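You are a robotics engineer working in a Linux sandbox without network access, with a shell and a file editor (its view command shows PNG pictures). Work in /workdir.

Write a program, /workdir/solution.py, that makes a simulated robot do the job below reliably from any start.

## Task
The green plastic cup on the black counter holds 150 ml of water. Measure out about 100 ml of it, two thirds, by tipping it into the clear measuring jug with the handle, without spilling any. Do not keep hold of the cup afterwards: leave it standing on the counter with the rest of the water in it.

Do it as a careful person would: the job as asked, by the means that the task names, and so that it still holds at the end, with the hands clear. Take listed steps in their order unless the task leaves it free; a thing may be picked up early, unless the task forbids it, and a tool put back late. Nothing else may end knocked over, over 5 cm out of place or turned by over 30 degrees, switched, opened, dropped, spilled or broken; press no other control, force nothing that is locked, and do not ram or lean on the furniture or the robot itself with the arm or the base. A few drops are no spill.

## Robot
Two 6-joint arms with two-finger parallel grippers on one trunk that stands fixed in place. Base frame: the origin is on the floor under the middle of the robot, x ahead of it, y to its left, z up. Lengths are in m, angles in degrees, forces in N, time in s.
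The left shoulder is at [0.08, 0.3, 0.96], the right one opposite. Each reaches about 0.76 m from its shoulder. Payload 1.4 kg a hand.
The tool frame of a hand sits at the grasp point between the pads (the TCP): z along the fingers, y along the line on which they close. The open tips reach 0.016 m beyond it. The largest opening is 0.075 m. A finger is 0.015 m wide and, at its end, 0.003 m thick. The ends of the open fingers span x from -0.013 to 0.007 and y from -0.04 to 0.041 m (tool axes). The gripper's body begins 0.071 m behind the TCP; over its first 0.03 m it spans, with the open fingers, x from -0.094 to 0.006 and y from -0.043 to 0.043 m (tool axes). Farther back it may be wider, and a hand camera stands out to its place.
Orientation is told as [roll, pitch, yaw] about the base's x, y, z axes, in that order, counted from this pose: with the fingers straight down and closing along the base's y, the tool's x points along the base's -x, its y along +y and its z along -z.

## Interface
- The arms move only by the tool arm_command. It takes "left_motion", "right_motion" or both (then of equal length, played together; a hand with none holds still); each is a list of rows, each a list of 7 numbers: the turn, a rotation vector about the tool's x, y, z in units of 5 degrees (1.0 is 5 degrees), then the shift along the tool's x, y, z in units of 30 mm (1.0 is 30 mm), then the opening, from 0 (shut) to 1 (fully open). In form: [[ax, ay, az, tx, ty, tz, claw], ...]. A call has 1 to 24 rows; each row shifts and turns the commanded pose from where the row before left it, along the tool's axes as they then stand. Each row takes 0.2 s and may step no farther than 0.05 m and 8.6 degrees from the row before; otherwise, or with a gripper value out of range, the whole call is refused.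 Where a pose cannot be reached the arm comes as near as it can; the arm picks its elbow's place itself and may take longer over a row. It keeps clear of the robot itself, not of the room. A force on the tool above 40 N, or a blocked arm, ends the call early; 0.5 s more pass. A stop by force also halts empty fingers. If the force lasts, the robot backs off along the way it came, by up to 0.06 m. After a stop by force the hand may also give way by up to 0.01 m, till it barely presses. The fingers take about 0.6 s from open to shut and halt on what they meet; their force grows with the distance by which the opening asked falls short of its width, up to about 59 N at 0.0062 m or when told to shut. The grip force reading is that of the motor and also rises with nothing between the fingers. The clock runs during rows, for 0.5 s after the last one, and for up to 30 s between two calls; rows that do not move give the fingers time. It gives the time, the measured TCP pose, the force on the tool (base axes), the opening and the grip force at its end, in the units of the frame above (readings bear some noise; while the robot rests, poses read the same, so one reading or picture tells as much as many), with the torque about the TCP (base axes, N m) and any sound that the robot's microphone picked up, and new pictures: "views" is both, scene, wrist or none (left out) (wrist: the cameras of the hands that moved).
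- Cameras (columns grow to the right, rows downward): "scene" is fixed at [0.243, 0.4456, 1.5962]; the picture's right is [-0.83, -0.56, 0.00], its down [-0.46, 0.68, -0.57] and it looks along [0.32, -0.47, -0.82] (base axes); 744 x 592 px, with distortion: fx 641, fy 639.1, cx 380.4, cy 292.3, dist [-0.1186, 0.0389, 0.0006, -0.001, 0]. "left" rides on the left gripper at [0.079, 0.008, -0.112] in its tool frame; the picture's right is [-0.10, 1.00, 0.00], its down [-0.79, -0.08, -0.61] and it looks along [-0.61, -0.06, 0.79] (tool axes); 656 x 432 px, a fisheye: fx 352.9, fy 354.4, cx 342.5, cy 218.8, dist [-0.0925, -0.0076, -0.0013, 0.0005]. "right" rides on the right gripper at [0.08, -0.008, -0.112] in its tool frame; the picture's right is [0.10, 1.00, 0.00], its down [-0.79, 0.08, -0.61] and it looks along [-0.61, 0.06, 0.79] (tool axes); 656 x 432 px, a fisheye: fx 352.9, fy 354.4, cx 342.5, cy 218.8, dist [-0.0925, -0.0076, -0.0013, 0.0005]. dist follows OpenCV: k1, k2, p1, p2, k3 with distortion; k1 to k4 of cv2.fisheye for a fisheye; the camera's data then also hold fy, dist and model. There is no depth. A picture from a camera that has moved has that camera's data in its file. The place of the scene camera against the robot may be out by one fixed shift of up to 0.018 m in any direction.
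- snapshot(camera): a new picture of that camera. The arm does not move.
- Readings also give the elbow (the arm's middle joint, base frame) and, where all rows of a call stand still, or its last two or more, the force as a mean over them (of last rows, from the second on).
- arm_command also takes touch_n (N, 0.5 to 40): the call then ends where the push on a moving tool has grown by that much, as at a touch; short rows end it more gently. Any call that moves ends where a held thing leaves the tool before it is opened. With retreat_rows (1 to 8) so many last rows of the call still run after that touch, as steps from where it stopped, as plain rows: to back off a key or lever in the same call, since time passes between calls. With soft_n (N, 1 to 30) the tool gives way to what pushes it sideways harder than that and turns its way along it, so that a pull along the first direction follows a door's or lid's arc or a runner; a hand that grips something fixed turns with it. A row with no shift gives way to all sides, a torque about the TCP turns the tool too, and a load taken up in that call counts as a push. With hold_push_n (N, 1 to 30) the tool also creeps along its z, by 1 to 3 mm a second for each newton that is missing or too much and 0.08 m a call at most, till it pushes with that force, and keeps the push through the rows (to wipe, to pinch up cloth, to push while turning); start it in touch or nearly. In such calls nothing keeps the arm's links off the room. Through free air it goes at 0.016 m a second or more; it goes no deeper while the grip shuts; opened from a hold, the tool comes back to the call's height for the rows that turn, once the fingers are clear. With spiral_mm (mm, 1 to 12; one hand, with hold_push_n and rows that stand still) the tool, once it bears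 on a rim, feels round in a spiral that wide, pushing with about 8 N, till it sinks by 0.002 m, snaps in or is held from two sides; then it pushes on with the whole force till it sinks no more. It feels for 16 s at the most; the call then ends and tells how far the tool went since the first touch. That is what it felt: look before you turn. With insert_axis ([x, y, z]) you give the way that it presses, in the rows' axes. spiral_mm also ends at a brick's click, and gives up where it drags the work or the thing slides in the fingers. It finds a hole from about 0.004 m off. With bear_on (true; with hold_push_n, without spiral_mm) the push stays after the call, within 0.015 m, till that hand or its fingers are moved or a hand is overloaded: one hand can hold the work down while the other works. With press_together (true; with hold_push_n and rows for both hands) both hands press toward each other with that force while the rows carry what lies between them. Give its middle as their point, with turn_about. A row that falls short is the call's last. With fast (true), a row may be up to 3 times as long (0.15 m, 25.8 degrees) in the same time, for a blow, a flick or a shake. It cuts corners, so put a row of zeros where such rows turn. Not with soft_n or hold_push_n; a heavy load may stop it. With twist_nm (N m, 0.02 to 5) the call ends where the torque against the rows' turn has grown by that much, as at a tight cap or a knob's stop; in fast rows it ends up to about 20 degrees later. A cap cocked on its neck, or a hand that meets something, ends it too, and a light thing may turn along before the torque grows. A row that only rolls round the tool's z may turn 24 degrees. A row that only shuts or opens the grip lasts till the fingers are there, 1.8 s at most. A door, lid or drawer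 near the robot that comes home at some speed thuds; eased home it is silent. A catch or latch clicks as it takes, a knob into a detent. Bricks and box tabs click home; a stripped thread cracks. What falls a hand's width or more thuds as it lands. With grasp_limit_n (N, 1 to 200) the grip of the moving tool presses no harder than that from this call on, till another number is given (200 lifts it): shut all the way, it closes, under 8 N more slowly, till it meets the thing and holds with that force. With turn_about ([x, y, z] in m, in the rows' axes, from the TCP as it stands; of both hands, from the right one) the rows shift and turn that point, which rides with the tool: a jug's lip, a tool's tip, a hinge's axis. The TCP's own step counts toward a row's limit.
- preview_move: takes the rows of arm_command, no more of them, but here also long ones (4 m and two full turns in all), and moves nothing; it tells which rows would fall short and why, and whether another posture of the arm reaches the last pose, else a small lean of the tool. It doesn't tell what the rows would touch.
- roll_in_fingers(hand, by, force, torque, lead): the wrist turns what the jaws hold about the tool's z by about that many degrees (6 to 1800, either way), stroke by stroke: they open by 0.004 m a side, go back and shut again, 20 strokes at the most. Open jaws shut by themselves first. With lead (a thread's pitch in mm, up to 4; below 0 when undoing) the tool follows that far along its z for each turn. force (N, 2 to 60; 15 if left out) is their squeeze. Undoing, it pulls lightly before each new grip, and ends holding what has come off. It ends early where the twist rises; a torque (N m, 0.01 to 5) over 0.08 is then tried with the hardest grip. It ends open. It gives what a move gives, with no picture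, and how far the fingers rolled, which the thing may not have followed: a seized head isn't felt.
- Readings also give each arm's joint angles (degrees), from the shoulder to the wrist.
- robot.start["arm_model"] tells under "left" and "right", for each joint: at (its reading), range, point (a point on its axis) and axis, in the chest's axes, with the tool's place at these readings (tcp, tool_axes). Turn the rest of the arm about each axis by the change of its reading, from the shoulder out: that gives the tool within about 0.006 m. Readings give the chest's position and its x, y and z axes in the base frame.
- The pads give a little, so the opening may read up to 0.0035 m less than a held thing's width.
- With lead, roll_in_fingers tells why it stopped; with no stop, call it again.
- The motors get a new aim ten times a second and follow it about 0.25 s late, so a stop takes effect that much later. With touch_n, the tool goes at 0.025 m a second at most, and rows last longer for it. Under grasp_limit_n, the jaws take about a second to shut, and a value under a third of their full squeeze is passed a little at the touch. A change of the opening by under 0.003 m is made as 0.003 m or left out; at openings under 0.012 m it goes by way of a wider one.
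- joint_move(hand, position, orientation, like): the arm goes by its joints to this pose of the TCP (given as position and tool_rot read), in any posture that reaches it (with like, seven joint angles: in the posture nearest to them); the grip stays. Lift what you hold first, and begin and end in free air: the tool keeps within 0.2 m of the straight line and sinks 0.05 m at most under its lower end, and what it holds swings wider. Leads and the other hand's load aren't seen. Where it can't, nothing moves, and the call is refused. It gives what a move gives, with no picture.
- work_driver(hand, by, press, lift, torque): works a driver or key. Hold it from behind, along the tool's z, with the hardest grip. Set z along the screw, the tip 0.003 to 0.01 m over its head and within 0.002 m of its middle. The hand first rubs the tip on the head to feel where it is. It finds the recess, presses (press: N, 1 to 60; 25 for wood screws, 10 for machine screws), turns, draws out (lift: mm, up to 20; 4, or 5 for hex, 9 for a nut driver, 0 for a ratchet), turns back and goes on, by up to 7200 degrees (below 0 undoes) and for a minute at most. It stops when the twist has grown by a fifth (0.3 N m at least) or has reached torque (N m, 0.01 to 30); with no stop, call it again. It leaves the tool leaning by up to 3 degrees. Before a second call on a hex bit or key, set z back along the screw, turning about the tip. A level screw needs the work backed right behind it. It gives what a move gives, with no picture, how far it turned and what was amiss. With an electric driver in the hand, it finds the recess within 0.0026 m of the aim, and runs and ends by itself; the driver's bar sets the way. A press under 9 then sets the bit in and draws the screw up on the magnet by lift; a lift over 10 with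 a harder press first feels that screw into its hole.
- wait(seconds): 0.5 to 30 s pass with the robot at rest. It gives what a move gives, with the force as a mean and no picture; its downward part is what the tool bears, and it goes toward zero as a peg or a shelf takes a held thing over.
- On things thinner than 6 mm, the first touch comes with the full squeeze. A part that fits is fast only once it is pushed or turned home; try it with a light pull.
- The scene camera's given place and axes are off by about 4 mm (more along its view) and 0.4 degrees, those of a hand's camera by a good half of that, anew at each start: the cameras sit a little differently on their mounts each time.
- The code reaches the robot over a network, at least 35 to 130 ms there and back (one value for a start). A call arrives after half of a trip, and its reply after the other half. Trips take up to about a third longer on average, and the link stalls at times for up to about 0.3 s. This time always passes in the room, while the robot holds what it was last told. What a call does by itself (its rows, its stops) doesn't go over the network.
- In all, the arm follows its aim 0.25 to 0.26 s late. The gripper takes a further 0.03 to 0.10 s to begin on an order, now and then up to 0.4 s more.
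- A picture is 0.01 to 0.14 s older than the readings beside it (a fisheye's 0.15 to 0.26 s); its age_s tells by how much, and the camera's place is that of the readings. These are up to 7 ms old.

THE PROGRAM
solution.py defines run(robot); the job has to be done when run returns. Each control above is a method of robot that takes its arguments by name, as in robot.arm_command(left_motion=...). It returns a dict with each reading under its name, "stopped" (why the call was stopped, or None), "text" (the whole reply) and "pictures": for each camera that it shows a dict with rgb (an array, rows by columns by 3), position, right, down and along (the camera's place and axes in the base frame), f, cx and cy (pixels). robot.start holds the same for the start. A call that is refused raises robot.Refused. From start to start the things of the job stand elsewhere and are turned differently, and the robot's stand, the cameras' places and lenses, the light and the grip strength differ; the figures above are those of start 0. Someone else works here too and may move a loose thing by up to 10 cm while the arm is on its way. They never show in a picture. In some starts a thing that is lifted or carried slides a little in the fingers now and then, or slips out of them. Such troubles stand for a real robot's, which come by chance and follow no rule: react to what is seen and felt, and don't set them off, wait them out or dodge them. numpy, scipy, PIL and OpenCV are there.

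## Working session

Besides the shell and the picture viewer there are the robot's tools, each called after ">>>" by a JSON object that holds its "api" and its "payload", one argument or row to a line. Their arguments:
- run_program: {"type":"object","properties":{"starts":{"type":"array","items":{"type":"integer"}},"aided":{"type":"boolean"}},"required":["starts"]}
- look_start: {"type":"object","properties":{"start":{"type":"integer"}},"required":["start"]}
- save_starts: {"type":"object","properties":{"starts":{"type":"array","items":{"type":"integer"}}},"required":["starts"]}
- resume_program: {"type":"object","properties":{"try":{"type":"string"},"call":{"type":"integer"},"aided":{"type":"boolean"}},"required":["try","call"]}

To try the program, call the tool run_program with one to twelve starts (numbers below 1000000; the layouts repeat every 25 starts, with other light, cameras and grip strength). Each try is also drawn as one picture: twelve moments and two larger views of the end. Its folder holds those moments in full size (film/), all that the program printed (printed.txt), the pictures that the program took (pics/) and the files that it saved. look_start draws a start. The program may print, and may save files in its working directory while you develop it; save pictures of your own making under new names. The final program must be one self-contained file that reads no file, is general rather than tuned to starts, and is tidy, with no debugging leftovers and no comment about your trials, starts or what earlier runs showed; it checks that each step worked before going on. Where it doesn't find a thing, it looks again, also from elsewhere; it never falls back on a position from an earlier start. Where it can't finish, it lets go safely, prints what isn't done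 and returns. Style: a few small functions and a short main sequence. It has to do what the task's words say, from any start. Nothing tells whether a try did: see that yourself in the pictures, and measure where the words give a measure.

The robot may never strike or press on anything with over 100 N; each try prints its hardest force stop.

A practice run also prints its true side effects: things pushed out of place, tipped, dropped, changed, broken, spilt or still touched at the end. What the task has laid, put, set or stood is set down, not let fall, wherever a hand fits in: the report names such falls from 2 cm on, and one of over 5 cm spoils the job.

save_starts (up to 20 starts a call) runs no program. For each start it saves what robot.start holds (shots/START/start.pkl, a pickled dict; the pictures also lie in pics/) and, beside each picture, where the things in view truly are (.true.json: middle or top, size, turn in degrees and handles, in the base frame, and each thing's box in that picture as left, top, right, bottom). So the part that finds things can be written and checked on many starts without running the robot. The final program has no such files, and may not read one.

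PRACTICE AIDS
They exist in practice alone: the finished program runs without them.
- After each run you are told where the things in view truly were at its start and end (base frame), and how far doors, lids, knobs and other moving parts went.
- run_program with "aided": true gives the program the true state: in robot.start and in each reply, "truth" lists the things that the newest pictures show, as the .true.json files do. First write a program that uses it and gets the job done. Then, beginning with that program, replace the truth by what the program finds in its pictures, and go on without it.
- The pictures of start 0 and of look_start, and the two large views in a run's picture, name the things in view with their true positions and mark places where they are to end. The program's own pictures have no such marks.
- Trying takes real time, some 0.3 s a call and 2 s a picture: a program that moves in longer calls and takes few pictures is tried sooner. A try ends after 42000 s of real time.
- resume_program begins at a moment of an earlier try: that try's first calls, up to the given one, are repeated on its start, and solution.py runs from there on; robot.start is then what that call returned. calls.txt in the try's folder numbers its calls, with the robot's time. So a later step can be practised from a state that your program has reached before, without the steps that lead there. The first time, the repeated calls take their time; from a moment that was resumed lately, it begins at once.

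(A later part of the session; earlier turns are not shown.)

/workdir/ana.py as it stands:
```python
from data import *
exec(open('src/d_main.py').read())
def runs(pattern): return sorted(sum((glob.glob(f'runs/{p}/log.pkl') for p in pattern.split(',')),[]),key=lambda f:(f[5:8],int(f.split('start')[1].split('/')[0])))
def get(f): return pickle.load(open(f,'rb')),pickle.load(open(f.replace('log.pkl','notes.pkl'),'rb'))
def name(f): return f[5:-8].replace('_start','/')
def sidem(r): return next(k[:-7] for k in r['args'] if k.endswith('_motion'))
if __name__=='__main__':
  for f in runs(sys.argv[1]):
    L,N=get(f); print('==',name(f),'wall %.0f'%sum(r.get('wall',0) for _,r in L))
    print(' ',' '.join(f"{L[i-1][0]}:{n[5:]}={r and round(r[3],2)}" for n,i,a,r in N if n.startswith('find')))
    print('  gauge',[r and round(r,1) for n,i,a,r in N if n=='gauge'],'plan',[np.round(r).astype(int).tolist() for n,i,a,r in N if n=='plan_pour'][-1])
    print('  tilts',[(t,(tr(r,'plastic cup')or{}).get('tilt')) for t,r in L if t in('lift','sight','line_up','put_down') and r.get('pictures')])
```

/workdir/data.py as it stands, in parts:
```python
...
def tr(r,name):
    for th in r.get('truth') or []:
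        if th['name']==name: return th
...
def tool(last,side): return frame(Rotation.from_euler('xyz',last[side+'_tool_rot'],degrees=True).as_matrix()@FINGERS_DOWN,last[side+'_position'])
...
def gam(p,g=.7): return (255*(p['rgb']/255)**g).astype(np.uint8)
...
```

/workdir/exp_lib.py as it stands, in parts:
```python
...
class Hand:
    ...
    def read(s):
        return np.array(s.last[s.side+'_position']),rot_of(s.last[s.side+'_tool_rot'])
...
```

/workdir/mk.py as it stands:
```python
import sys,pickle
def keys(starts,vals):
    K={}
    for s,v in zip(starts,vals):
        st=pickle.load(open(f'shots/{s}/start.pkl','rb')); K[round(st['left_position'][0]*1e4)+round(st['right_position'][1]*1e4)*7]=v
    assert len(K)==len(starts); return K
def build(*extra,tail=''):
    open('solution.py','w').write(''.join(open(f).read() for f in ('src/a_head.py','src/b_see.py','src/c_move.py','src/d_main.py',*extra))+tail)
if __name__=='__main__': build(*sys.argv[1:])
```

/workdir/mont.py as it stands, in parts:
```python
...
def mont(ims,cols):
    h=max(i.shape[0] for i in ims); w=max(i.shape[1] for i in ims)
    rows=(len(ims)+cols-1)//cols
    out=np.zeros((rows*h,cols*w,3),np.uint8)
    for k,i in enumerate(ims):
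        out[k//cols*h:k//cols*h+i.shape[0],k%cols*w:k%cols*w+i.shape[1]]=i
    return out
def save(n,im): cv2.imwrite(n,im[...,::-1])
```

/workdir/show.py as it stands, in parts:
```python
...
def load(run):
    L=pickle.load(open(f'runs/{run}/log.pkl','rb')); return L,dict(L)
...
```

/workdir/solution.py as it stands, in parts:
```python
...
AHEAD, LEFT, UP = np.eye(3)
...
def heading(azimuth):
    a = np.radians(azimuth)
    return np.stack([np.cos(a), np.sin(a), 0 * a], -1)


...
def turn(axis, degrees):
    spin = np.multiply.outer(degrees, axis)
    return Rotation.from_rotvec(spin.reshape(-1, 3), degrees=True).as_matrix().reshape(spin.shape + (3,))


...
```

View /workdir/runs/011_start1/film.png

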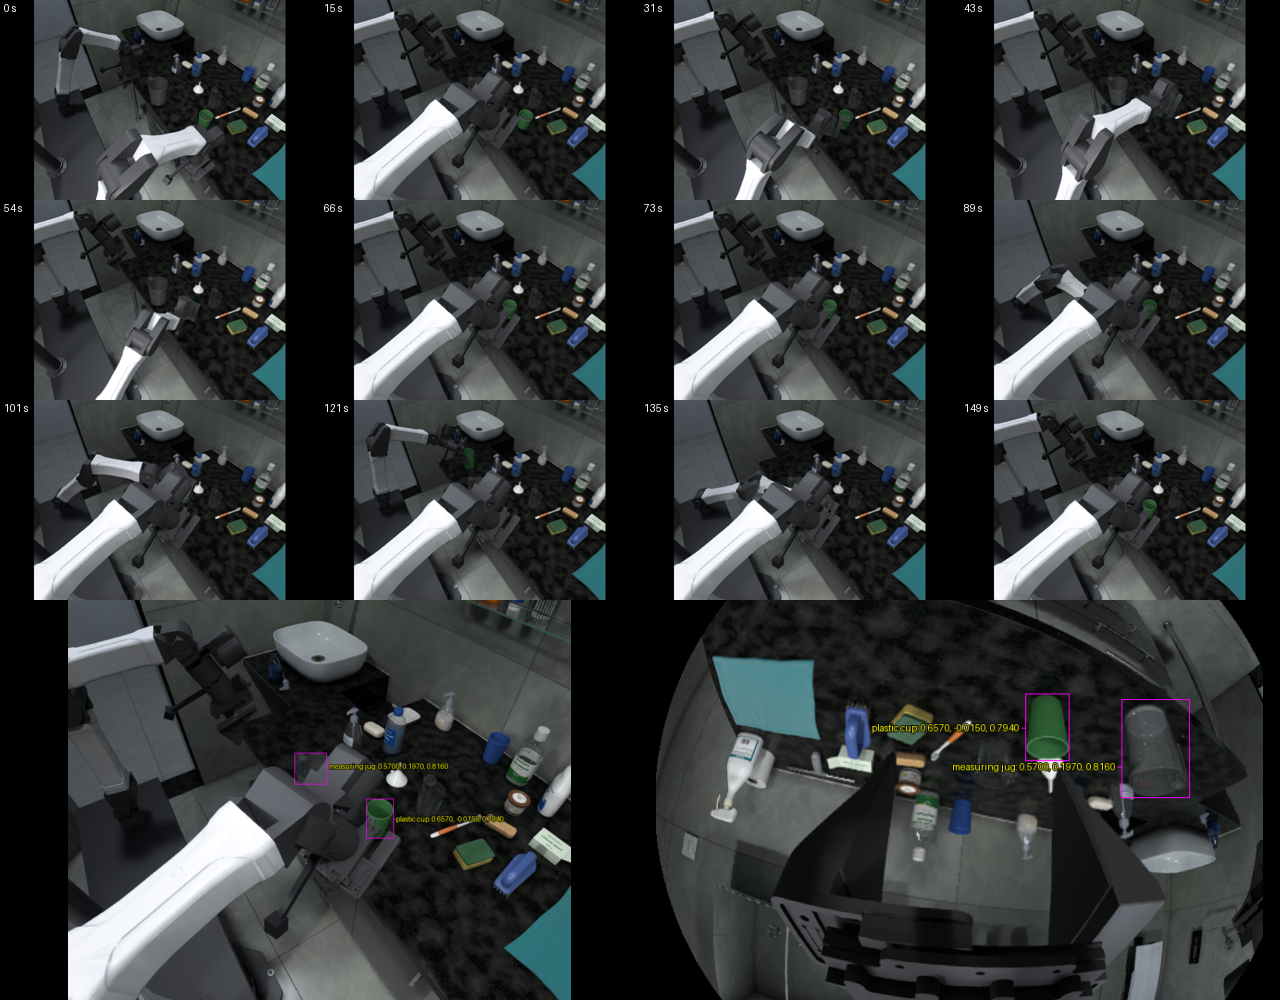

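```bash
cd /workdir && python mk.py && wc solution.py && python - <<'E'
import ast,re
src=open('solution.py').read(); t=ast.parse(src)
names=[n.name for n in ast.walk(t) if isinstance(n,(ast.FunctionDef,ast.ClassDef))]+[x.id for n in t.body if isinstance(n,ast.Assign) for tg in n.targets for x in ast.walk(tg) if isinstance(x,ast.Name)]+[a.name for n in t.body if isinstance(n,ast.ImportFrom) for a in n.names]
print([n for n in names if len(re.findall(r'\b'+n+r'\b',src))<2])
print(sorted([(n.end_lineno-n.lineno+1,n.name) for n in ast.walk(t) if isinstance(n,ast.FunctionDef)])[::-1][:12], sum(isinstance(n,ast.FunctionDef) for n in ast.walk(t)))
E
cat > t32.py <<'E'
from ana import *
# true lip against the jug at the last line_up look, and true grip height over time
for f in runs(sys.argv[1]):
    L,N=get(f); out=[]; last=None; j=None
    for i,(t,r) in enumerate(L):
        if 'time' in r and t!='start' and any(k.endswith('_motion') for k in r['args']): last=r
        j=tr(r,'measuring jug') or j; c=tr(r,'plastic cup')
        if t in('lift','sight','line_up','put_down') and r.get('pictures') and c:
            side=sidem(last); T=tool(last,side); d=T[:3,:3].T@(np.array(c['centre'])-T[:3,3])
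            s=f"{t} {(d*1000).round().astype(int)} w{last[side+'_width']*1000:.1f}"
            if t=='line_up':
                jf=np.array(j['centre'])-0.0135*heading(j['yaw']); p=[x for n,k,a,x in N if n=='plan_pour' and k<=i][-1]
                e=turn(UP,-p[0])@(np.array(c['centre'])-jf); th=np.radians(c['tilt'])
                s+=f" LIP x{1000*(e[0]+.05*np.sin(th)+.037*np.cos(th)):.0f} y{1000*e[1]:.0f} heel{1000*(c['centre'][2]-.05*np.cos(th)-.029*np.sin(th)-.889):.0f}"
            out.append(s)
    print(name(f),' | '.join(out))
E
python t32.py '011*'
```

```text
  706  4082 31682 solution.py
[]
[(25, 'fit'), (20, 'follow'), (19, 'slack'), (18, 'put_down'), (16, 'take'), (16, 'peek'), (16, 'outline'), (16, 'locate'), (14, 'attempt'), (13, 'run'), (11, 'rim_guesses'), (11, 'plan_place')] 84
011/1 lift [-7  1 -6] w69.1 | put_down [-9  3 -5] w67.3 | lift [9 7 9] w69.1 | sight [ 6 -1  4] w68.5 | line_up [ 5 -1  5] w68.5 LIP x7 y-2 heel28 | put_down [4 4 6] w67.3
011/4 lift [3 1 2] w69.4 | sight [2 2 3] w69.4 | line_up [3 2 3] w69.4 LIP x3 y8 heel19 | put_down [3 2 2] w69.2
011/6 lift [ 7 -3  7] w69.9 | sight [10  3  9] w69.9 | line_up [9 3 9] w69.9 LIP x1 y10 heel13 | put_down [ 8 -1  7] w69.6 | lift [ 7 -3  6] w69.2 | sight [9 3 6] w69.2 | line_up [9 3 8] w69.2 LIP x3 y7 heel10 | put_down [ 7 -1  5] w69.2
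011/7 lift [ 2 -1  6] w69.1 | sight [ 4  2 10] w69.1 | line_up [2 1 9] w69.1 LIP x2 y9 heel18 | put_down [ 0 -1  7] w67.7
011/9 lift [-5 -2  1] w68.3 | sight [-5  0  0] w68.3 | line_up [-4  0  1] w68.3 LIP x3 y-8 heel24 | put_down [-6 -2  1] w68.0 | lift [-5 -3  1] w68.0 | sight [-6 -1  0] w68.0 | line_up [-5  0  1] w68.0 LIP x4 y-8 heel23 | put_down [-5 -4  0] w68.0
011/18 lift [ 8 -3 11] w68.5 | sight [ 6  1 13] w68.5 | line_up [ 7  2 13] w68.5 LIP x2 y1 heel12 | line_up [ 7  1 12] w68.5 LIP x-2 y-6 heel24 | put_down [ 7 -6  9] w68.1
011/24 lift [18 -3 19] w69.7 | sight [17 -2 21] w69.7 | line_up [17 -1 21] w69.7 LIP x7 y-1 heel27 | put_down [17 -6 20] w69.4
011/34 lift [-3 -2 -1] w67.8 | sight [-4  0 -2] w67.8 | line_up [-3 -1 -1] w67.8 LIP x5 y-10 heel26 | put_down [-4 -1 -1] w67.6
```

>>> {"api": "run_program", "payload": {
  "starts": [113,114,116,117,119,120,121,122,123,110,101,118]
}}

```text
start 113: the program ran to its end; ended at 88 s after 46 calls; force stops 0; side effects: none; picture: runs/012_start113/film.png
truly, at the start (base frame, m): plastic cup middle [0.582, -0.137, 0.794], turned -65.0 degrees; measuring jug middle [0.573, 0.177, 0.816], turned 152.0 degrees; spare pump head middle [0.772, 0.399, 0.895], slid to -0.0 (shut 0.0, open 0.011); spare pump middle [0.78, 0.4, 0.813], turned -82.0 degrees; clear spare bottle middle [0.78, 0.4, 0.805], turned -82.0 degrees; top vanity unit drawer middle [0.708, 0.215, 0.632], slid to 0.0 (shut 0.0, open 0.415); sponge middle [0.78, -0.19, 0.76]; scrubbing brush middle [0.827, -0.3, 0.786], turned 5.0 degrees; funnel middle [0.8, 0.17, 0.783], turned 70.0 degrees
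truly, at the end (base frame, m): plastic cup middle [0.584, -0.139, 0.794], turned -65.0 degrees; measuring jug middle [0.573, 0.177, 0.816], turned 152.0 degrees
truly, parts that move: spare pump head slides from 0 (shut) to 11 (open) mm: -0 at the start, -0 to -0 on the way, -0 at the end; top vanity unit drawer slides from 0 (shut) to 415 (open) mm: 0 at the start, 0 to 0 on the way, 0 at the end; left cleaning cupboard door turns from 0 (shut) to 108 (open) degrees: 0 at the start, 0 to 0 on the way, 0 at the end
Done: the cup held 151 ml and was last seen standing with 45 ml.

start 114: the program ran to its end; ended at 211 s after 96 calls; force stops 0; side effects: none; picture: runs/012_start114/film.png
truly, at the start (base frame, m): plastic cup middle [0.505, -0.175, 0.794], turned -163.0 degrees; measuring jug middle [0.613, 0.175, 0.816], turned 80.0 degrees; spare pump head middle [0.772, 0.299, 0.895], slid to -0.0 (shut 0.0, open 0.011); spare pump middle [0.78, 0.3, 0.813], turned -82.0 degrees; clear spare bottle middle [0.78, 0.3, 0.805], turned -82.0 degrees; sponge middle [0.78, -0.29, 0.76]; top vanity unit drawer middle [0.708, 0.115, 0.632], slid to 0.0 (shut 0.0, open 0.415); toothbrush middle [0.82, -0.19, 0.752], turned -10.0 degrees; scrubbing brush middle [0.827, -0.4, 0.786], turned 5.0 degrees
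truly, at the end (base frame, m): plastic cup middle [0.514, -0.179, 0.794], turned -153.0 degrees; measuring jug middle [0.613, 0.175, 0.816], turned 80.0 degrees; spare pump head middle [0.772, 0.299, 0.895], slid to -0.0 (shut 0.0, open 0.011)
truly, parts that move: spare pump head slides from 0 (shut) to 11 (open) mm: -0 at the start, -0 to -0 on the way, -0 at the end; top vanity unit drawer slides from 0 (shut) to 415 (open) mm: 0 at the start, 0 to 0 on the way, 0 at the end; left cleaning cupboard door turns from 0 (shut) to 108 (open) degrees: 0 at the start, 0 to 0 on the way, 0 at the end
Setback: the jug does not show beside the cup.
Done: the cup held 151 ml and was last seen standing with 52 ml.

start 116: the program ran to its end; ended at 137 s after 71 calls; force stops 1, the hardest at 40 N; side effects: none; picture: runs/012_start116/film.png
truly, at the start (base frame, m): plastic cup middle [0.548, -0.197, 0.794], turned -77.0 degrees; measuring jug middle [0.488, 0.148, 0.816], turned 3.0 degrees; spare pump head middle [0.722, 0.399, 0.895], slid to -0.0 (shut 0.0, open 0.011); spare pump middle [0.73, 0.4, 0.813], turned -82.0 degrees; clear spare bottle middle [0.73, 0.4, 0.805], turned -82.0 degrees; sponge middle [0.73, -0.19, 0.76]; scrubbing brush middle [0.777, -0.3, 0.786], turned 5.0 degrees; funnel middle [0.75, 0.17, 0.783], turned 70.0 degrees; toothbrush middle [0.77, -0.09, 0.752], turned -10.0 degrees; blue refill cap middle [0.84, 0.3, 0.91], turned -98.0 degrees; soap refill bottle middle [0.84, 0.3, 0.83], turned -98.0 degrees
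truly, at the end (base frame, m): plastic cup middle [0.546, -0.2, 0.794], turned -74.0 degrees; measuring jug middle [0.488, 0.148, 0.816], turned 3.0 degrees; spare pump head middle [0.722, 0.399, 0.895], slid to -0.0 (shut 0.0, open 0.011)
truly, parts that move: spare pump head slides from 0 (shut) to 11 (open) mm: -0 at the start, -0 to -0 on the way, -0 at the end; left cleaning cupboard door turns from 0 (shut) to 108 (open) degrees: 0 at the start, 0 to 0 on the way, 0 at the end; top vanity unit drawer slides from 0 (shut) to 415 (open) mm: 0 at the start, 0 to 0 on the way, 0 at the end
Setback: the water in the cup does not show.
Setback: the left arm did not finish its move (stopped in row 19 (left hand): the force on the tool passed its limit at 40 N (the readings are from after the stop); the commanded pose is now the measured one).
Done: the cup held 152 ml and was last seen standing with 53 ml.

start 117: the program ran to its end; ended at 88 s after 45 calls; force stops 0; side effects: none; picture: runs/012_start117/film.png
truly, at the start (base frame, m): plastic cup middle [0.509, -0.094, 0.794], turned -174.0 degrees; measuring jug middle [0.634, 0.146, 0.816], turned 99.0 degrees; spare pump head middle [0.772, 0.399, 0.895], slid to -0.0 (shut 0.0, open 0.011); spare pump middle [0.78, 0.4, 0.813], turned -82.0 degrees; clear spare bottle middle [0.78, 0.4, 0.805], turned -82.0 degrees; top vanity unit drawer middle [0.708, 0.215, 0.632], slid to 0.0 (shut 0.0, open 0.415); sponge middle [0.78, -0.19, 0.76]; scrubbing brush middle [0.827, -0.3, 0.786], turned 5.0 degrees; funnel middle [0.8, 0.17, 0.783], turned 70.0 degrees
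truly, at the end (base frame, m): plastic cup middle [0.515, -0.1, 0.794], turned -174.0 degrees; measuring jug middle [0.634, 0.146, 0.816], turned 99.0 degrees
truly, parts that move: spare pump head slides from 0 (shut) to 11 (open) mm: -0 at the start, -0 to -0 on the way, -0 at the end; top vanity unit drawer slides from 0 (shut) to 415 (open) mm: 0 at the start, 0 to 0 on the way, 0 at the end; left cleaning cupboard door turns from 0 (shut) to 108 (open) degrees: 0 at the start, 0 to 0 on the way, 0 at the end
Done: the cup held 152 ml and was last seen standing with 54 ml.

start 119: the program ran to its end; ended at 113 s after 50 calls; force stops 0; side effects: none; picture: runs/012_start119/film.png
truly, at the start (base frame, m): plastic cup middle [0.559, -0.142, 0.794], turned 137.0 degrees; measuring jug middle [0.521, 0.204, 0.816], turned -30.0 degrees; spare pump head middle [0.722, 0.399, 0.895], slid to -0.0 (shut 0.0, open 0.011); spare pump middle [0.73, 0.4, 0.813], turned -82.0 degrees; clear spare bottle middle [0.73, 0.4, 0.805], turned -82.0 degrees; sponge middle [0.73, -0.19, 0.76]; scrubbing brush middle [0.777, -0.3, 0.786], turned 5.0 degrees; funnel middle [0.75, 0.17, 0.783], turned 70.0 degrees; toothbrush middle [0.77, -0.09, 0.752], turned -10.0 degrees; blue refill cap middle [0.84, 0.3, 0.91], turned -98.0 degrees; soap refill bottle middle [0.84, 0.3, 0.83], turned -98.0 degrees
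truly, at the end (base frame, m): plastic cup middle [0.567, -0.146, 0.794], turned 140.0 degrees; measuring jug middle [0.521, 0.204, 0.816], turned -30.0 degrees; spare pump head middle [0.722, 0.399, 0.895], slid to -0.0 (shut 0.0, open 0.011)
truly, parts that move: spare pump head slides from 0 (shut) to 11 (open) mm: -0 at the start, -0 to -0 on the way, -0 at the end; left cleaning cupboard door turns from 0 (shut) to 108 (open) degrees: 0 at the start, 0 to 0 on the way, 0 at the end; top vanity unit drawer slides from 0 (shut) to 415 (open) mm: 0 at the start, 0 to 0 on the way, 0 at the end
Done: the cup held 150 ml and was last seen standing with 54 ml.

start 120: the program ran to its end; ended at 91 s after 44 calls; force stops 0; side effects: none; picture: runs/012_start120/film.png
truly, at the start (base frame, m): plastic cup middle [0.615, -0.064, 0.794], turned -138.0 degrees; measuring jug middle [0.574, 0.171, 0.816], turned 71.0 degrees; spare pump head middle [0.772, 0.349, 0.895], slid to -0.0 (shut 0.0, open 0.011); spare pump middle [0.78, 0.35, 0.813], turned -82.0 degrees; clear spare bottle middle [0.78, 0.35, 0.805], turned -82.0 degrees; sponge middle [0.78, -0.24, 0.76]; top vanity unit drawer middle [0.708, 0.165, 0.632], slid to 0.0 (shut 0.0, open 0.415); scrubbing brush middle [0.827, -0.35, 0.786], turned 5.0 degrees
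truly, at the end (base frame, m): plastic cup middle [0.616, -0.067, 0.794], turned -134.0 degrees; measuring jug middle [0.574, 0.171, 0.816], turned 71.0 degrees; spare pump head middle [0.772, 0.349, 0.895], slid to -0.0 (shut 0.0, open 0.011)
truly, parts that move: spare pump head slides from 0 (shut) to 11 (open) mm: -0 at the start, -0 to -0 on the way, -0 at the end; top vanity unit drawer slides from 0 (shut) to 415 (open) mm: 0 at the start, 0 to 0 on the way, 0 at the end; second vanity unit drawer slides from 0 (shut) to 415 (open) mm: 0 at the start, 0 to 0 on the way, 0 at the end; left cleaning cupboard door turns from 0 (shut) to 108 (open) degrees: 0 at the start, 0 to 0 on the way, 0 at the end
Done: the cup held 152 ml and was last seen standing with 53 ml.

start 121: the program ran to its end; ended at 663 s after 273 calls; force stops 0; side effects: none; picture: runs/012_start121/film.png
truly, at the start (base frame, m): plastic cup middle [0.58, -0.117, 0.794], turned 150.0 degrees; measuring jug middle [0.649, 0.091, 0.816], turned -147.0 degrees; spare pump head middle [0.822, 0.299, 0.895], slid to -0.0 (shut 0.0, open 0.011); spare pump middle [0.83, 0.3, 0.813], turned -82.0 degrees; clear spare bottle middle [0.83, 0.3, 0.805], turned -82.0 degrees
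truly, at the end (base frame, m): plastic cup middle [0.581, -0.124, 0.794], turned 158.0 degrees; measuring jug middle [0.649, 0.091, 0.816], turned -147.0 degrees
truly, parts that move: spare pump head slides from 0 (shut) to 11 (open) mm: -0 at the start, -0 to -0 on the way, -0 at the end; top vanity unit drawer slides from 0 (shut) to 415 (open) mm: 0 at the start, 0 to 0 on the way, 0 at the end; second vanity unit drawer slides from 0 (shut) to 415 (open) mm: 0 at the start, 0 to 0 on the way, 0 at the end; left cleaning cupboard door turns from 0 (shut) to 108 (open) degrees: 0 at the start, 0 to 0 on the way, 0 at the end
Setback: the left arm does not reach over the jug.
Setback: the jug does not show beside the cup.
Setback: the jug does not show beside the cup.
Setback: the jug does not show beside the cup.
Not done as asked: the cup held 151 ml and was last seen standing with 69 ml.

start 122: the program ran to its end; ended at 101 s after 48 calls; force stops 0; side effects: none; picture: runs/012_start122/film.png
truly, at the start (base frame, m): plastic cup middle [0.66, -0.071, 0.794], turned 40.0 degrees; measuring jug middle [0.544, 0.225, 0.816], turned -133.0 degrees; spare pump head middle [0.772, 0.349, 0.895], slid to -0.0 (shut 0.0, open 0.011); spare pump middle [0.78, 0.35, 0.813], turned -82.0 degrees; clear spare bottle middle [0.78, 0.35, 0.805], turned -82.0 degrees; sponge middle [0.78, -0.24, 0.76]; top vanity unit drawer middle [0.708, 0.165, 0.632], slid to 0.0 (shut 0.0, open 0.415); scrubbing brush middle [0.827, -0.35, 0.786], turned 5.0 degrees
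truly, at the end (base frame, m): plastic cup middle [0.666, -0.073, 0.794], turned 47.0 degrees; measuring jug middle [0.544, 0.225, 0.816], turned -133.0 degrees
truly, parts that move: spare pump head slides from 0 (shut) to 11 (open) mm: -0 at the start, -0 to -0 on the way, -0 at the end; top vanity unit drawer slides from 0 (shut) to 415 (open) mm: 0 at the start, 0 to 0 on the way, 0 at the end; second vanity unit drawer slides from 0 (shut) to 415 (open) mm: 0 at the start, 0 to 0 on the way, 0 at the end
Done: the cup held 152 ml and was last seen standing with 55 ml.

start 123: the program ran to its end; ended at 87 s after 45 calls; force stops 0; side effects: none; picture: runs/012_start123/film.png
truly, at the start (base frame, m): plastic cup middle [0.573, -0.014, 0.794], turned -51.0 degrees; measuring jug middle [0.646, 0.282, 0.816], turned 72.0 degrees; spare pump head middle [0.772, 0.399, 0.895], slid to -0.0 (shut 0.0, open 0.011); spare pump middle [0.78, 0.4, 0.813], turned -82.0 degrees; clear spare bottle middle [0.78, 0.4, 0.805], turned -82.0 degrees; top vanity unit drawer middle [0.708, 0.215, 0.632], slid to 0.0 (shut 0.0, open 0.415); sponge middle [0.78, -0.19, 0.76]; scrubbing brush middle [0.827, -0.3, 0.786], turned 5.0 degrees; funnel middle [0.8, 0.17, 0.783], turned 70.0 degrees
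truly, at the end (base frame, m): plastic cup middle [0.579, -0.023, 0.794], turned -57.0 degrees; measuring jug middle [0.646, 0.282, 0.816], turned 72.0 degrees
truly, parts that move: spare pump head slides from 0 (shut) to 11 (open) mm: -0 at the start, -0 to -0 on the way, -0 at the end; top vanity unit drawer slides from 0 (shut) to 415 (open) mm: 0 at the start, 0 to 0 on the way, 0 at the end; second vanity unit drawer slides from 0 (shut) to 415 (open) mm: 0 at the start, 0 to 0 on the way, 0 at the end; left cleaning cupboard door turns from 0 (shut) to 108 (open) degrees: 0 at the start, 0 to 0 on the way, 0 at the end
Done: the cup held 152 ml and was last seen standing with 60 ml.

start 110: the program ran to its end; ended at 217 s after 93 calls; force stops 0; side effects: none; picture: runs/012_start110/film.png
truly, at the start (base frame, m): plastic cup middle [0.513, -0.142, 0.794], turned 174.0 degrees; measuring jug middle [0.539, 0.16, 0.816], turned 8.0 degrees; spare pump head middle [0.772, 0.299, 0.895], slid to -0.0 (shut 0.0, open 0.011); spare pump middle [0.78, 0.3, 0.813], turned -82.0 degrees; clear spare bottle middle [0.78, 0.3, 0.805], turned -82.0 degrees; sponge middle [0.78, -0.29, 0.76]; top vanity unit drawer middle [0.708, 0.115, 0.632], slid to 0.0 (shut 0.0, open 0.415); toothbrush middle [0.82, -0.19, 0.752], turned -10.0 degrees
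truly, at the end (base frame, m): plastic cup middle [0.482, -0.108, 0.794], turned 161.0 degrees; measuring jug middle [0.539, 0.16, 0.816], turned 8.0 degrees; spare pump head middle [0.772, 0.299, 0.895], slid to -0.0 (shut 0.0, open 0.011)
truly, parts that move: spare pump head slides from 0 (shut) to 11 (open) mm: -0 at the start, -0 to -0 on the way, -0 at the end; top vanity unit drawer slides from 0 (shut) to 415 (open) mm: 0 at the start, 0 to 0 on the way, 0 at the end; second vanity unit drawer slides from 0 (shut) to 415 (open) mm: 0 at the start, 0 to 0 on the way, 0 at the end; left cleaning cupboard door turns from 0 (shut) to 108 (open) degrees: 0 at the start, 0 to 0 on the way, 0 at the end
Setback: the jug does not show beside the cup.
Done: the cup held 152 ml and was last seen standing with 59 ml.

start 101: the program ran to its end; ended at 140 s after 78 calls; force stops 0; side effects: none; picture: runs/012_start101/film.png
truly, at the start (base frame, m): plastic cup middle [0.683, -0.119, 0.794], turned -67.0 degrees; measuring jug middle [0.57, 0.197, 0.816], turned 95.0 degrees; spare pump head middle [0.822, 0.349, 0.895], slid to -0.0 (shut 0.0, open 0.011); spare pump middle [0.83, 0.35, 0.813], turned -82.0 degrees; clear spare bottle middle [0.83, 0.35, 0.805], turned -82.0 degrees
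truly, at the end (base frame, m): plastic cup middle [0.647, -0.005, 0.794], turned -75.0 degrees; measuring jug middle [0.57, 0.197, 0.816], turned 96.0 degrees
truly, parts that move: spare pump head slides from 0 (shut) to 11 (open) mm: -0 at the start, -0 to -0 on the way, -0 at the end; top vanity unit drawer slides from 0 (shut) to 415 (open) mm: 0 at the start, 0 to 0 on the way, 0 at the end; left cleaning cupboard door turns from 0 (shut) to 108 (open) degrees: 0 at the start, 0 to 0 on the way, 0 at the end; second vanity unit drawer slides from 0 (shut) to 415 (open) mm: 0 at the start, 0 to 0 on the way, 0 at the end
Setback: the right arm does not reach over the jug.
Done: the cup held 151 ml and was last seen standing with 52 ml.

start 118: the program ran to its end; ended at 80 s after 43 calls; force stops 0; side effects: none; picture: runs/012_start118/film.png
truly, at the start (base frame, m): plastic cup middle [0.645, -0.171, 0.794], turned -105.0 degrees; measuring jug middle [0.623, -0.007, 0.816], turned 74.0 degrees; spare pump head middle [0.772, 0.299, 0.895], slid to -0.0 (shut 0.0, open 0.011); spare pump middle [0.78, 0.3, 0.813], turned -82.0 degrees; clear spare bottle middle [0.78, 0.3, 0.805], turned -82.0 degrees; sponge middle [0.78, -0.29, 0.76]; toothbrush middle [0.82, -0.19, 0.752], turned -10.0 degrees; top vanity unit drawer middle [0.708, 0.115, 0.632], slid to 0.0 (shut 0.0, open 0.415); scrubbing brush middle [0.827, -0.4, 0.786], turned 5.0 degrees
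truly, at the end (base frame, m): plastic cup middle [0.646, -0.172, 0.794], turned -111.0 degrees; measuring jug middle [0.623, -0.007, 0.816], turned 74.0 degrees
truly, parts that move: spare pump head slides from 0 (shut) to 11 (open) mm: -0 at the start, -0 to -0 on the way, -0 at the end; top vanity unit drawer slides from 0 (shut) to 415 (open) mm: 0 at the start, 0 to 0 on the way, 0 at the end; left cleaning cupboard door turns from 0 (shut) to 108 (open) degrees: 0 at the start, 0 to 0 on the way, 0 at the end; second vanity unit drawer slides from 0 (shut) to 415 (open) mm: 0 at the start, 0 to 0 on the way, 0 at the end
Done: the cup held 150 ml and was last seen standing with 53 ml.
```

```bash
cd /workdir && for s in 110 114 116 121; do echo == $s; ls runs/012_start$s/pics | grep png | tr '\n' ' '; echo; done; cat runs/012_start116/calls.txt | tr '\n' ';' | cut -c1-2200; echo; cat runs/012_start116/pics/$(ls runs/012_start116/pics | grep json | tail -1); cat show.py mont.py
```

```text
== 110
000_left.png 000_right.png 000_scene.png 002_right.png 005_left.png 007_right.png 010_left.png 013_left.png 016_left.png 018_left.png 020_left.png 025_left.png 029_left.png 032_right.png 035_right.png 038_left.png 041_right.png 044_right.png 047_left.png 050_right.png 053_right.png 057_left.png 068_right.png 070_left.png 072_right.png 075_left.png 078_left.png 080_left.png 082_left.png 085_left.png 090_left.png 093_left.png 096_left.png 102_left.png 115_left.png 
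== 114
000_left.png 000_right.png 000_scene.png 002_right.png 004_left.png 007_right.png 010_left.png 013_left.png 016_left.png 018_left.png 020_left.png 025_left.png 029_left.png 032_right.png 035_right.png 038_left.png 041_right.png 044_right.png 047_left.png 050_right.png 053_right.png 057_left.png 072_right.png 074_left.png 076_right.png 079_left.png 082_left.png 084_left.png 086_left.png 089_left.png 093_left.png 097_left.png 099_left.png 105_left.png 118_left.png 
== 116
000_left.png 000_right.png 000_scene.png 002_right.png 004_left.png 007_right.png 010_left.png 013_left.png 016_left.png 018_left.png 020_left.png 025_left.png 029_left.png 032_left.png 038_left.png 053_left.png 055_left.png 058_left.png 060_right.png 063_left.png 065_right.png 068_left.png 072_right.png 075_left.png 077_right.png 080_left.png 083_left.png 085_left.png 087_left.png 
== 121
000_left.png 000_right.png 000_scene.png 002_right.png 004_left.png 007_right.png 010_left.png 013_right.png 016_left.png 019_left.png 022_left.png 024_left.png 026_left.png 031_left.png 036_left.png 047_right.png 049_left.png 052_right.png 055_left.png 058_right.png 061_left.png 064_left.png 067_left.png 069_left.png 071_left.png 076_left.png 080_left.png 083_left.png 089_left.png 103_left.png 105_left.png 107_left.png 110_right.png 112_left.png 114_right.png 117_left.png 119_right.png 122_left.png 124_left.png 127_left.png 129_left.png 131_left.png 135_left.png 139_left.png 141_right.png 144_right.png 146_right.png 149_left.png 151_right.png 154_right.png 156_right.png 159_left.png 161_right.png 163_right.png 166_right.png 169_left.png 182_right.png 184_left.png 186_right.png 189_left.png 191_right.png 193_left.png 196_left.png 198_left.png 200_left.png 202_left.png 206_left.png 210_left.png 212_right.png 214_right.png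 217_right.png 219_left.png 221_right.png 224_right.png 226_right.png 228_left.png 231_right.png 233_right.png 235_right.png 238_left.png 251_right.png 253_left.png 255_right.png 257_left.png 260_right.png 262_left.png 264_left.png 266_left.png 268_left.png 270_left.png 275_left.png 278_left.png 280_right.png 282_right.png 285_right.png 287_left.png 289_right.png 291_right.png 294_right.png 296_left.png 298_right.png 300_right.png 302_right.png 306_left.png 
1 2.2 s arm_command;2 2.3 s snapshot;3 5.0 s arm_command;4 5.1 s snapshot;5 6.8 s arm_command;6 6.9 s snapshot;7 13.5 s arm_command;8 13.6 s snapshot;9 23.4 s arm_command;10 23.5 s snapshot;11 29.1 s arm_command;12 29.2 s snapshot;13 31.2 s arm_command;14 31.3 s snapshot;15 32.8 s arm_command;16 32.9 s snapshot;17 34.4 s arm_command;18 36.1 s arm_command;19 38.9 s arm_command;20 39.0 s snapshot;21 40.3 s arm_command;22 45.1 s arm_command;23 45.2 s snapshot;24 52.5 s arm_command;25 52.5 s snapshot;26 56.0 s arm_command;27 59.4 s arm_command;28 62.6 s arm_command;29 64.4 s arm_command;30 64.5 s snapshot;31 66.4 s arm_command;32 67.2 s arm_command;33 68.0 s arm_command;34 68.8 s arm_command;35 69.5 s arm_command;36 70.3 s arm_command;37 71.1 s arm_command;38 71.9 s arm_command;39 73.5 s arm_command;40 77.3 s arm_command;41 80.0 s arm_command;42 80.1 s snapshot;43 81.5 s arm_command;44 81.5 s snapshot;45 82.6 s arm_command;46 82.7 s snapshot;47 84.2 s arm_command;48 84.3 s snapshot;49 88.2 s arm_command;50 88.3 s snapshot;51 89.9 s arm_command;52 90.0 s snapshot;53 96.1 s arm_command;54 96.2 s snapshot;55 105.1 s arm_command;56 106.4 s arm_command;57 106.5 s snapshot;58 111.2 s arm_command;59 111.3 s snapshot;60 112.8 s arm_command;61 112.9 s snapshot;62 118.9 s arm_command;63 119.0 s snapshot;64 127.4 s arm_command;65 127.5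 s snapshot;66 129.1 s arm_command;67 129.2 s snapshot;68 131.0 s arm_command;69 131.1 s snapshot;70 132.6 s arm_command;71 137.2 s arm_command;

{"position": [0.521, -0.0609, 1.0528], "right": [0.3743, -0.5272, 0.7629], "down": [-0.9264, -0.1773, 0.3321], "along": [-0.0397, -0.8311, -0.5547], "f": 352.9, "cx": 342.5, "cy": 218.8, "fy": 354.4, "dist": [-0.0925, -0.0076, -0.0013, 0.0005], "model": "fisheye", "age_s": 0.188}import sys
from mont import *
def load(run):
    L=pickle.load(open(f'runs/{run}/log.pkl','rb')); return L,dict(L)
def pic(r,cam=None,g=0.7):
    p=r['pictures']; return (255*(p[cam or next(iter(p))]['rgb']/255)**g).astype(np.uint8)
if __name__=='__main__':
    runs=sys.argv[1].split(','); tags=sys.argv[2].split(','); cols=int(sys.argv[3]) if len(sys.argv)>3 else len(tags); sc=float(sys.argv[4]) if len(sys.argv)>4 else 1
    ims=[]
    for run in runs:
        L,d=load(run)
        for t in tags:
            im=pic(d[t]) if t in d else np.zeros((432,656,3),np.uint8)
            if im.shape[0]>432: im=cv2.resize(im,(543,432),interpolation=cv2.INTER_AREA)
            cv2.putText(im,f'{run} {t}',(5,425),0,.7,(255,255,0),2); ims.append(cv2.resize(im,None,fx=sc,fy=sc,interpolation=cv2.INTER_AREA))
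    save('v/a.png',mont(ims,cols))
import pickle,numpy as np,cv2,sys
def mont(ims,cols):
    h=max(i.shape[0] for i in ims); w=max(i.shape[1] for i in ims)
    rows=(len(ims)+cols-1)//cols
    out=np.zeros((rows*h,cols*w,3),np.uint8)
    for k,i in enumerate(ims):
        out[k//cols*h:k//cols*h+i.shape[0],k%cols*w:k%cols*w+i.shape[1]]=i
    return out
def save(n,im): cv2.imwrite(n,im[...,::-1])
```

View /workdir/runs/012_start116/film.png

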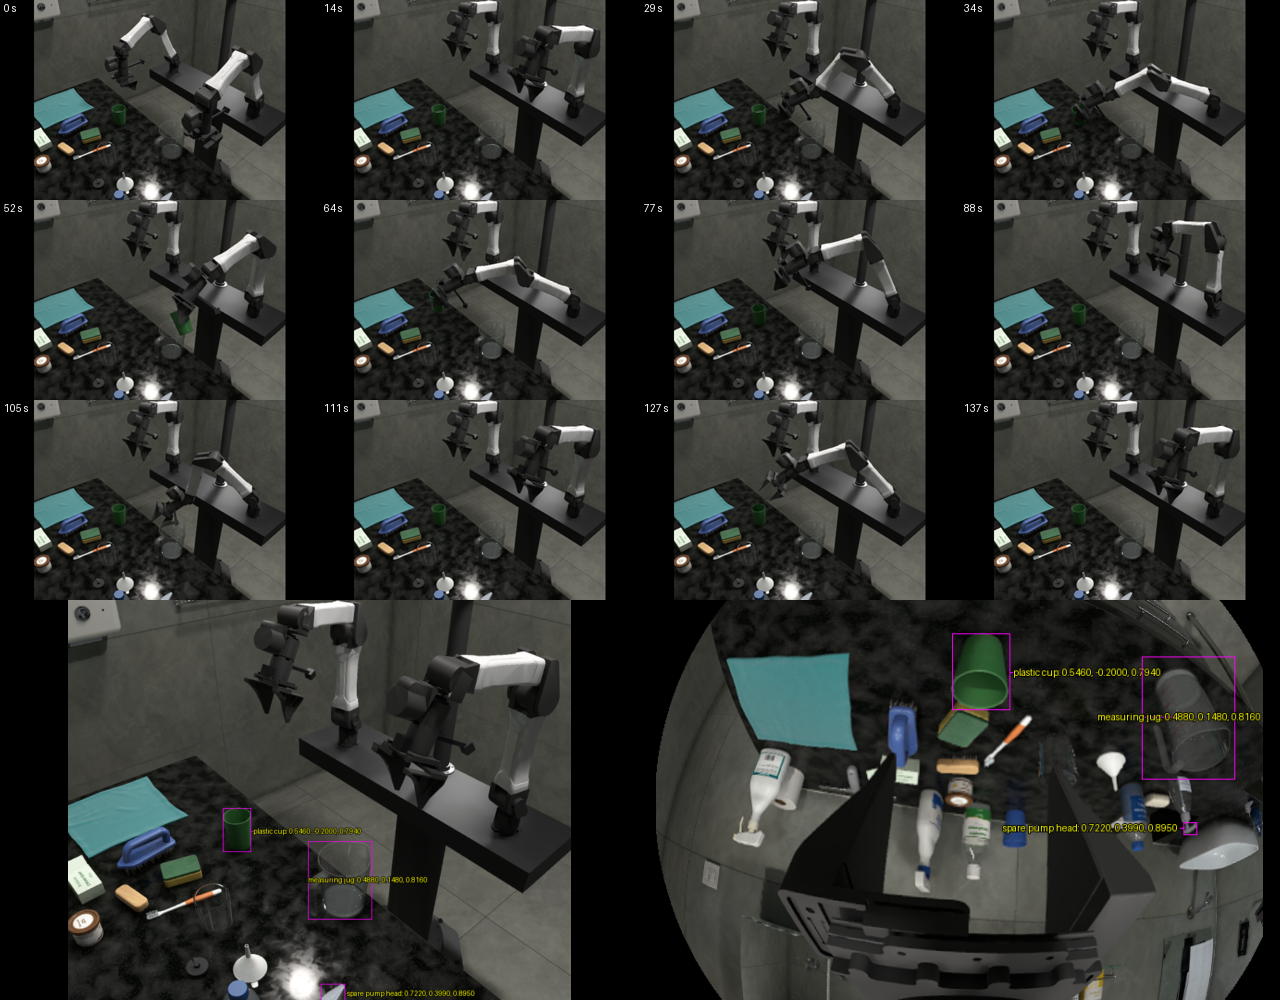

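```bash
cd /workdir && ls runs/012_start116/film && cat > pv.py <<'E'
import json
from data import *
def P(run,n):
    f=glob.glob(f'runs/{run}/pics/{int(n):03d}_[lr]*.png')[0]; p=json.load(open(f[:-4]+'.json')); p['rgb']=cv2.imread(f)[...,::-1].copy(); return p
def lab(im,t): cv2.putText(im,t,(5,425),0,.7,(255,255,0),2); return im
if __name__=='__main__':
    ims=[]
    for a in sys.argv[2:]:
        run,ns=a.split(':'); r,s=run.split('/')
        for n in ns.split(','): ims.append(lab(gam(P(f'{r}_start{s}',n)),f'{run}:{n}'))
    save('v/a.png',mont(ims,int(sys.argv[1])))
E
python pv.py 3 012/116:13,53,55,58,83,85 && python - <<'E'
import cv2,glob
fs=sorted(glob.glob('/workdir/runs/012_start116/film/*'))
print(fs)
cv2.imwrite('/workdir/v/b.png',cv2.hconcat([cv2.imread(fs[i]) for i in (8,10)]))
E
```

```text
00_0s.png
01_14s.png
02_29s.png
03_34s.png
04_52s.png
05_64s.png
06_77s.png
07_88s.png
08_105s.png
09_111s.png
10_127s.png
11_137s.png
['/workdir/runs/012_start116/film/00_0s.png', '/workdir/runs/012_start116/film/01_14s.png', '/workdir/runs/012_start116/film/02_29s.png', '/workdir/runs/012_start116/film/03_34s.png', '/workdir/runs/012_start116/film/04_52s.png', '/workdir/runs/012_start116/film/05_64s.png', '/workdir/runs/012_start116/film/06_77s.png', '/workdir/runs/012_start116/film/07_88s.png', '/workdir/runs/012_start116/film/08_105s.png', '/workdir/runs/012_start116/film/09_111s.png', '/workdir/runs/012_start116/film/10_127s.png', '/workdir/runs/012_start116/film/11_137s.png']
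```

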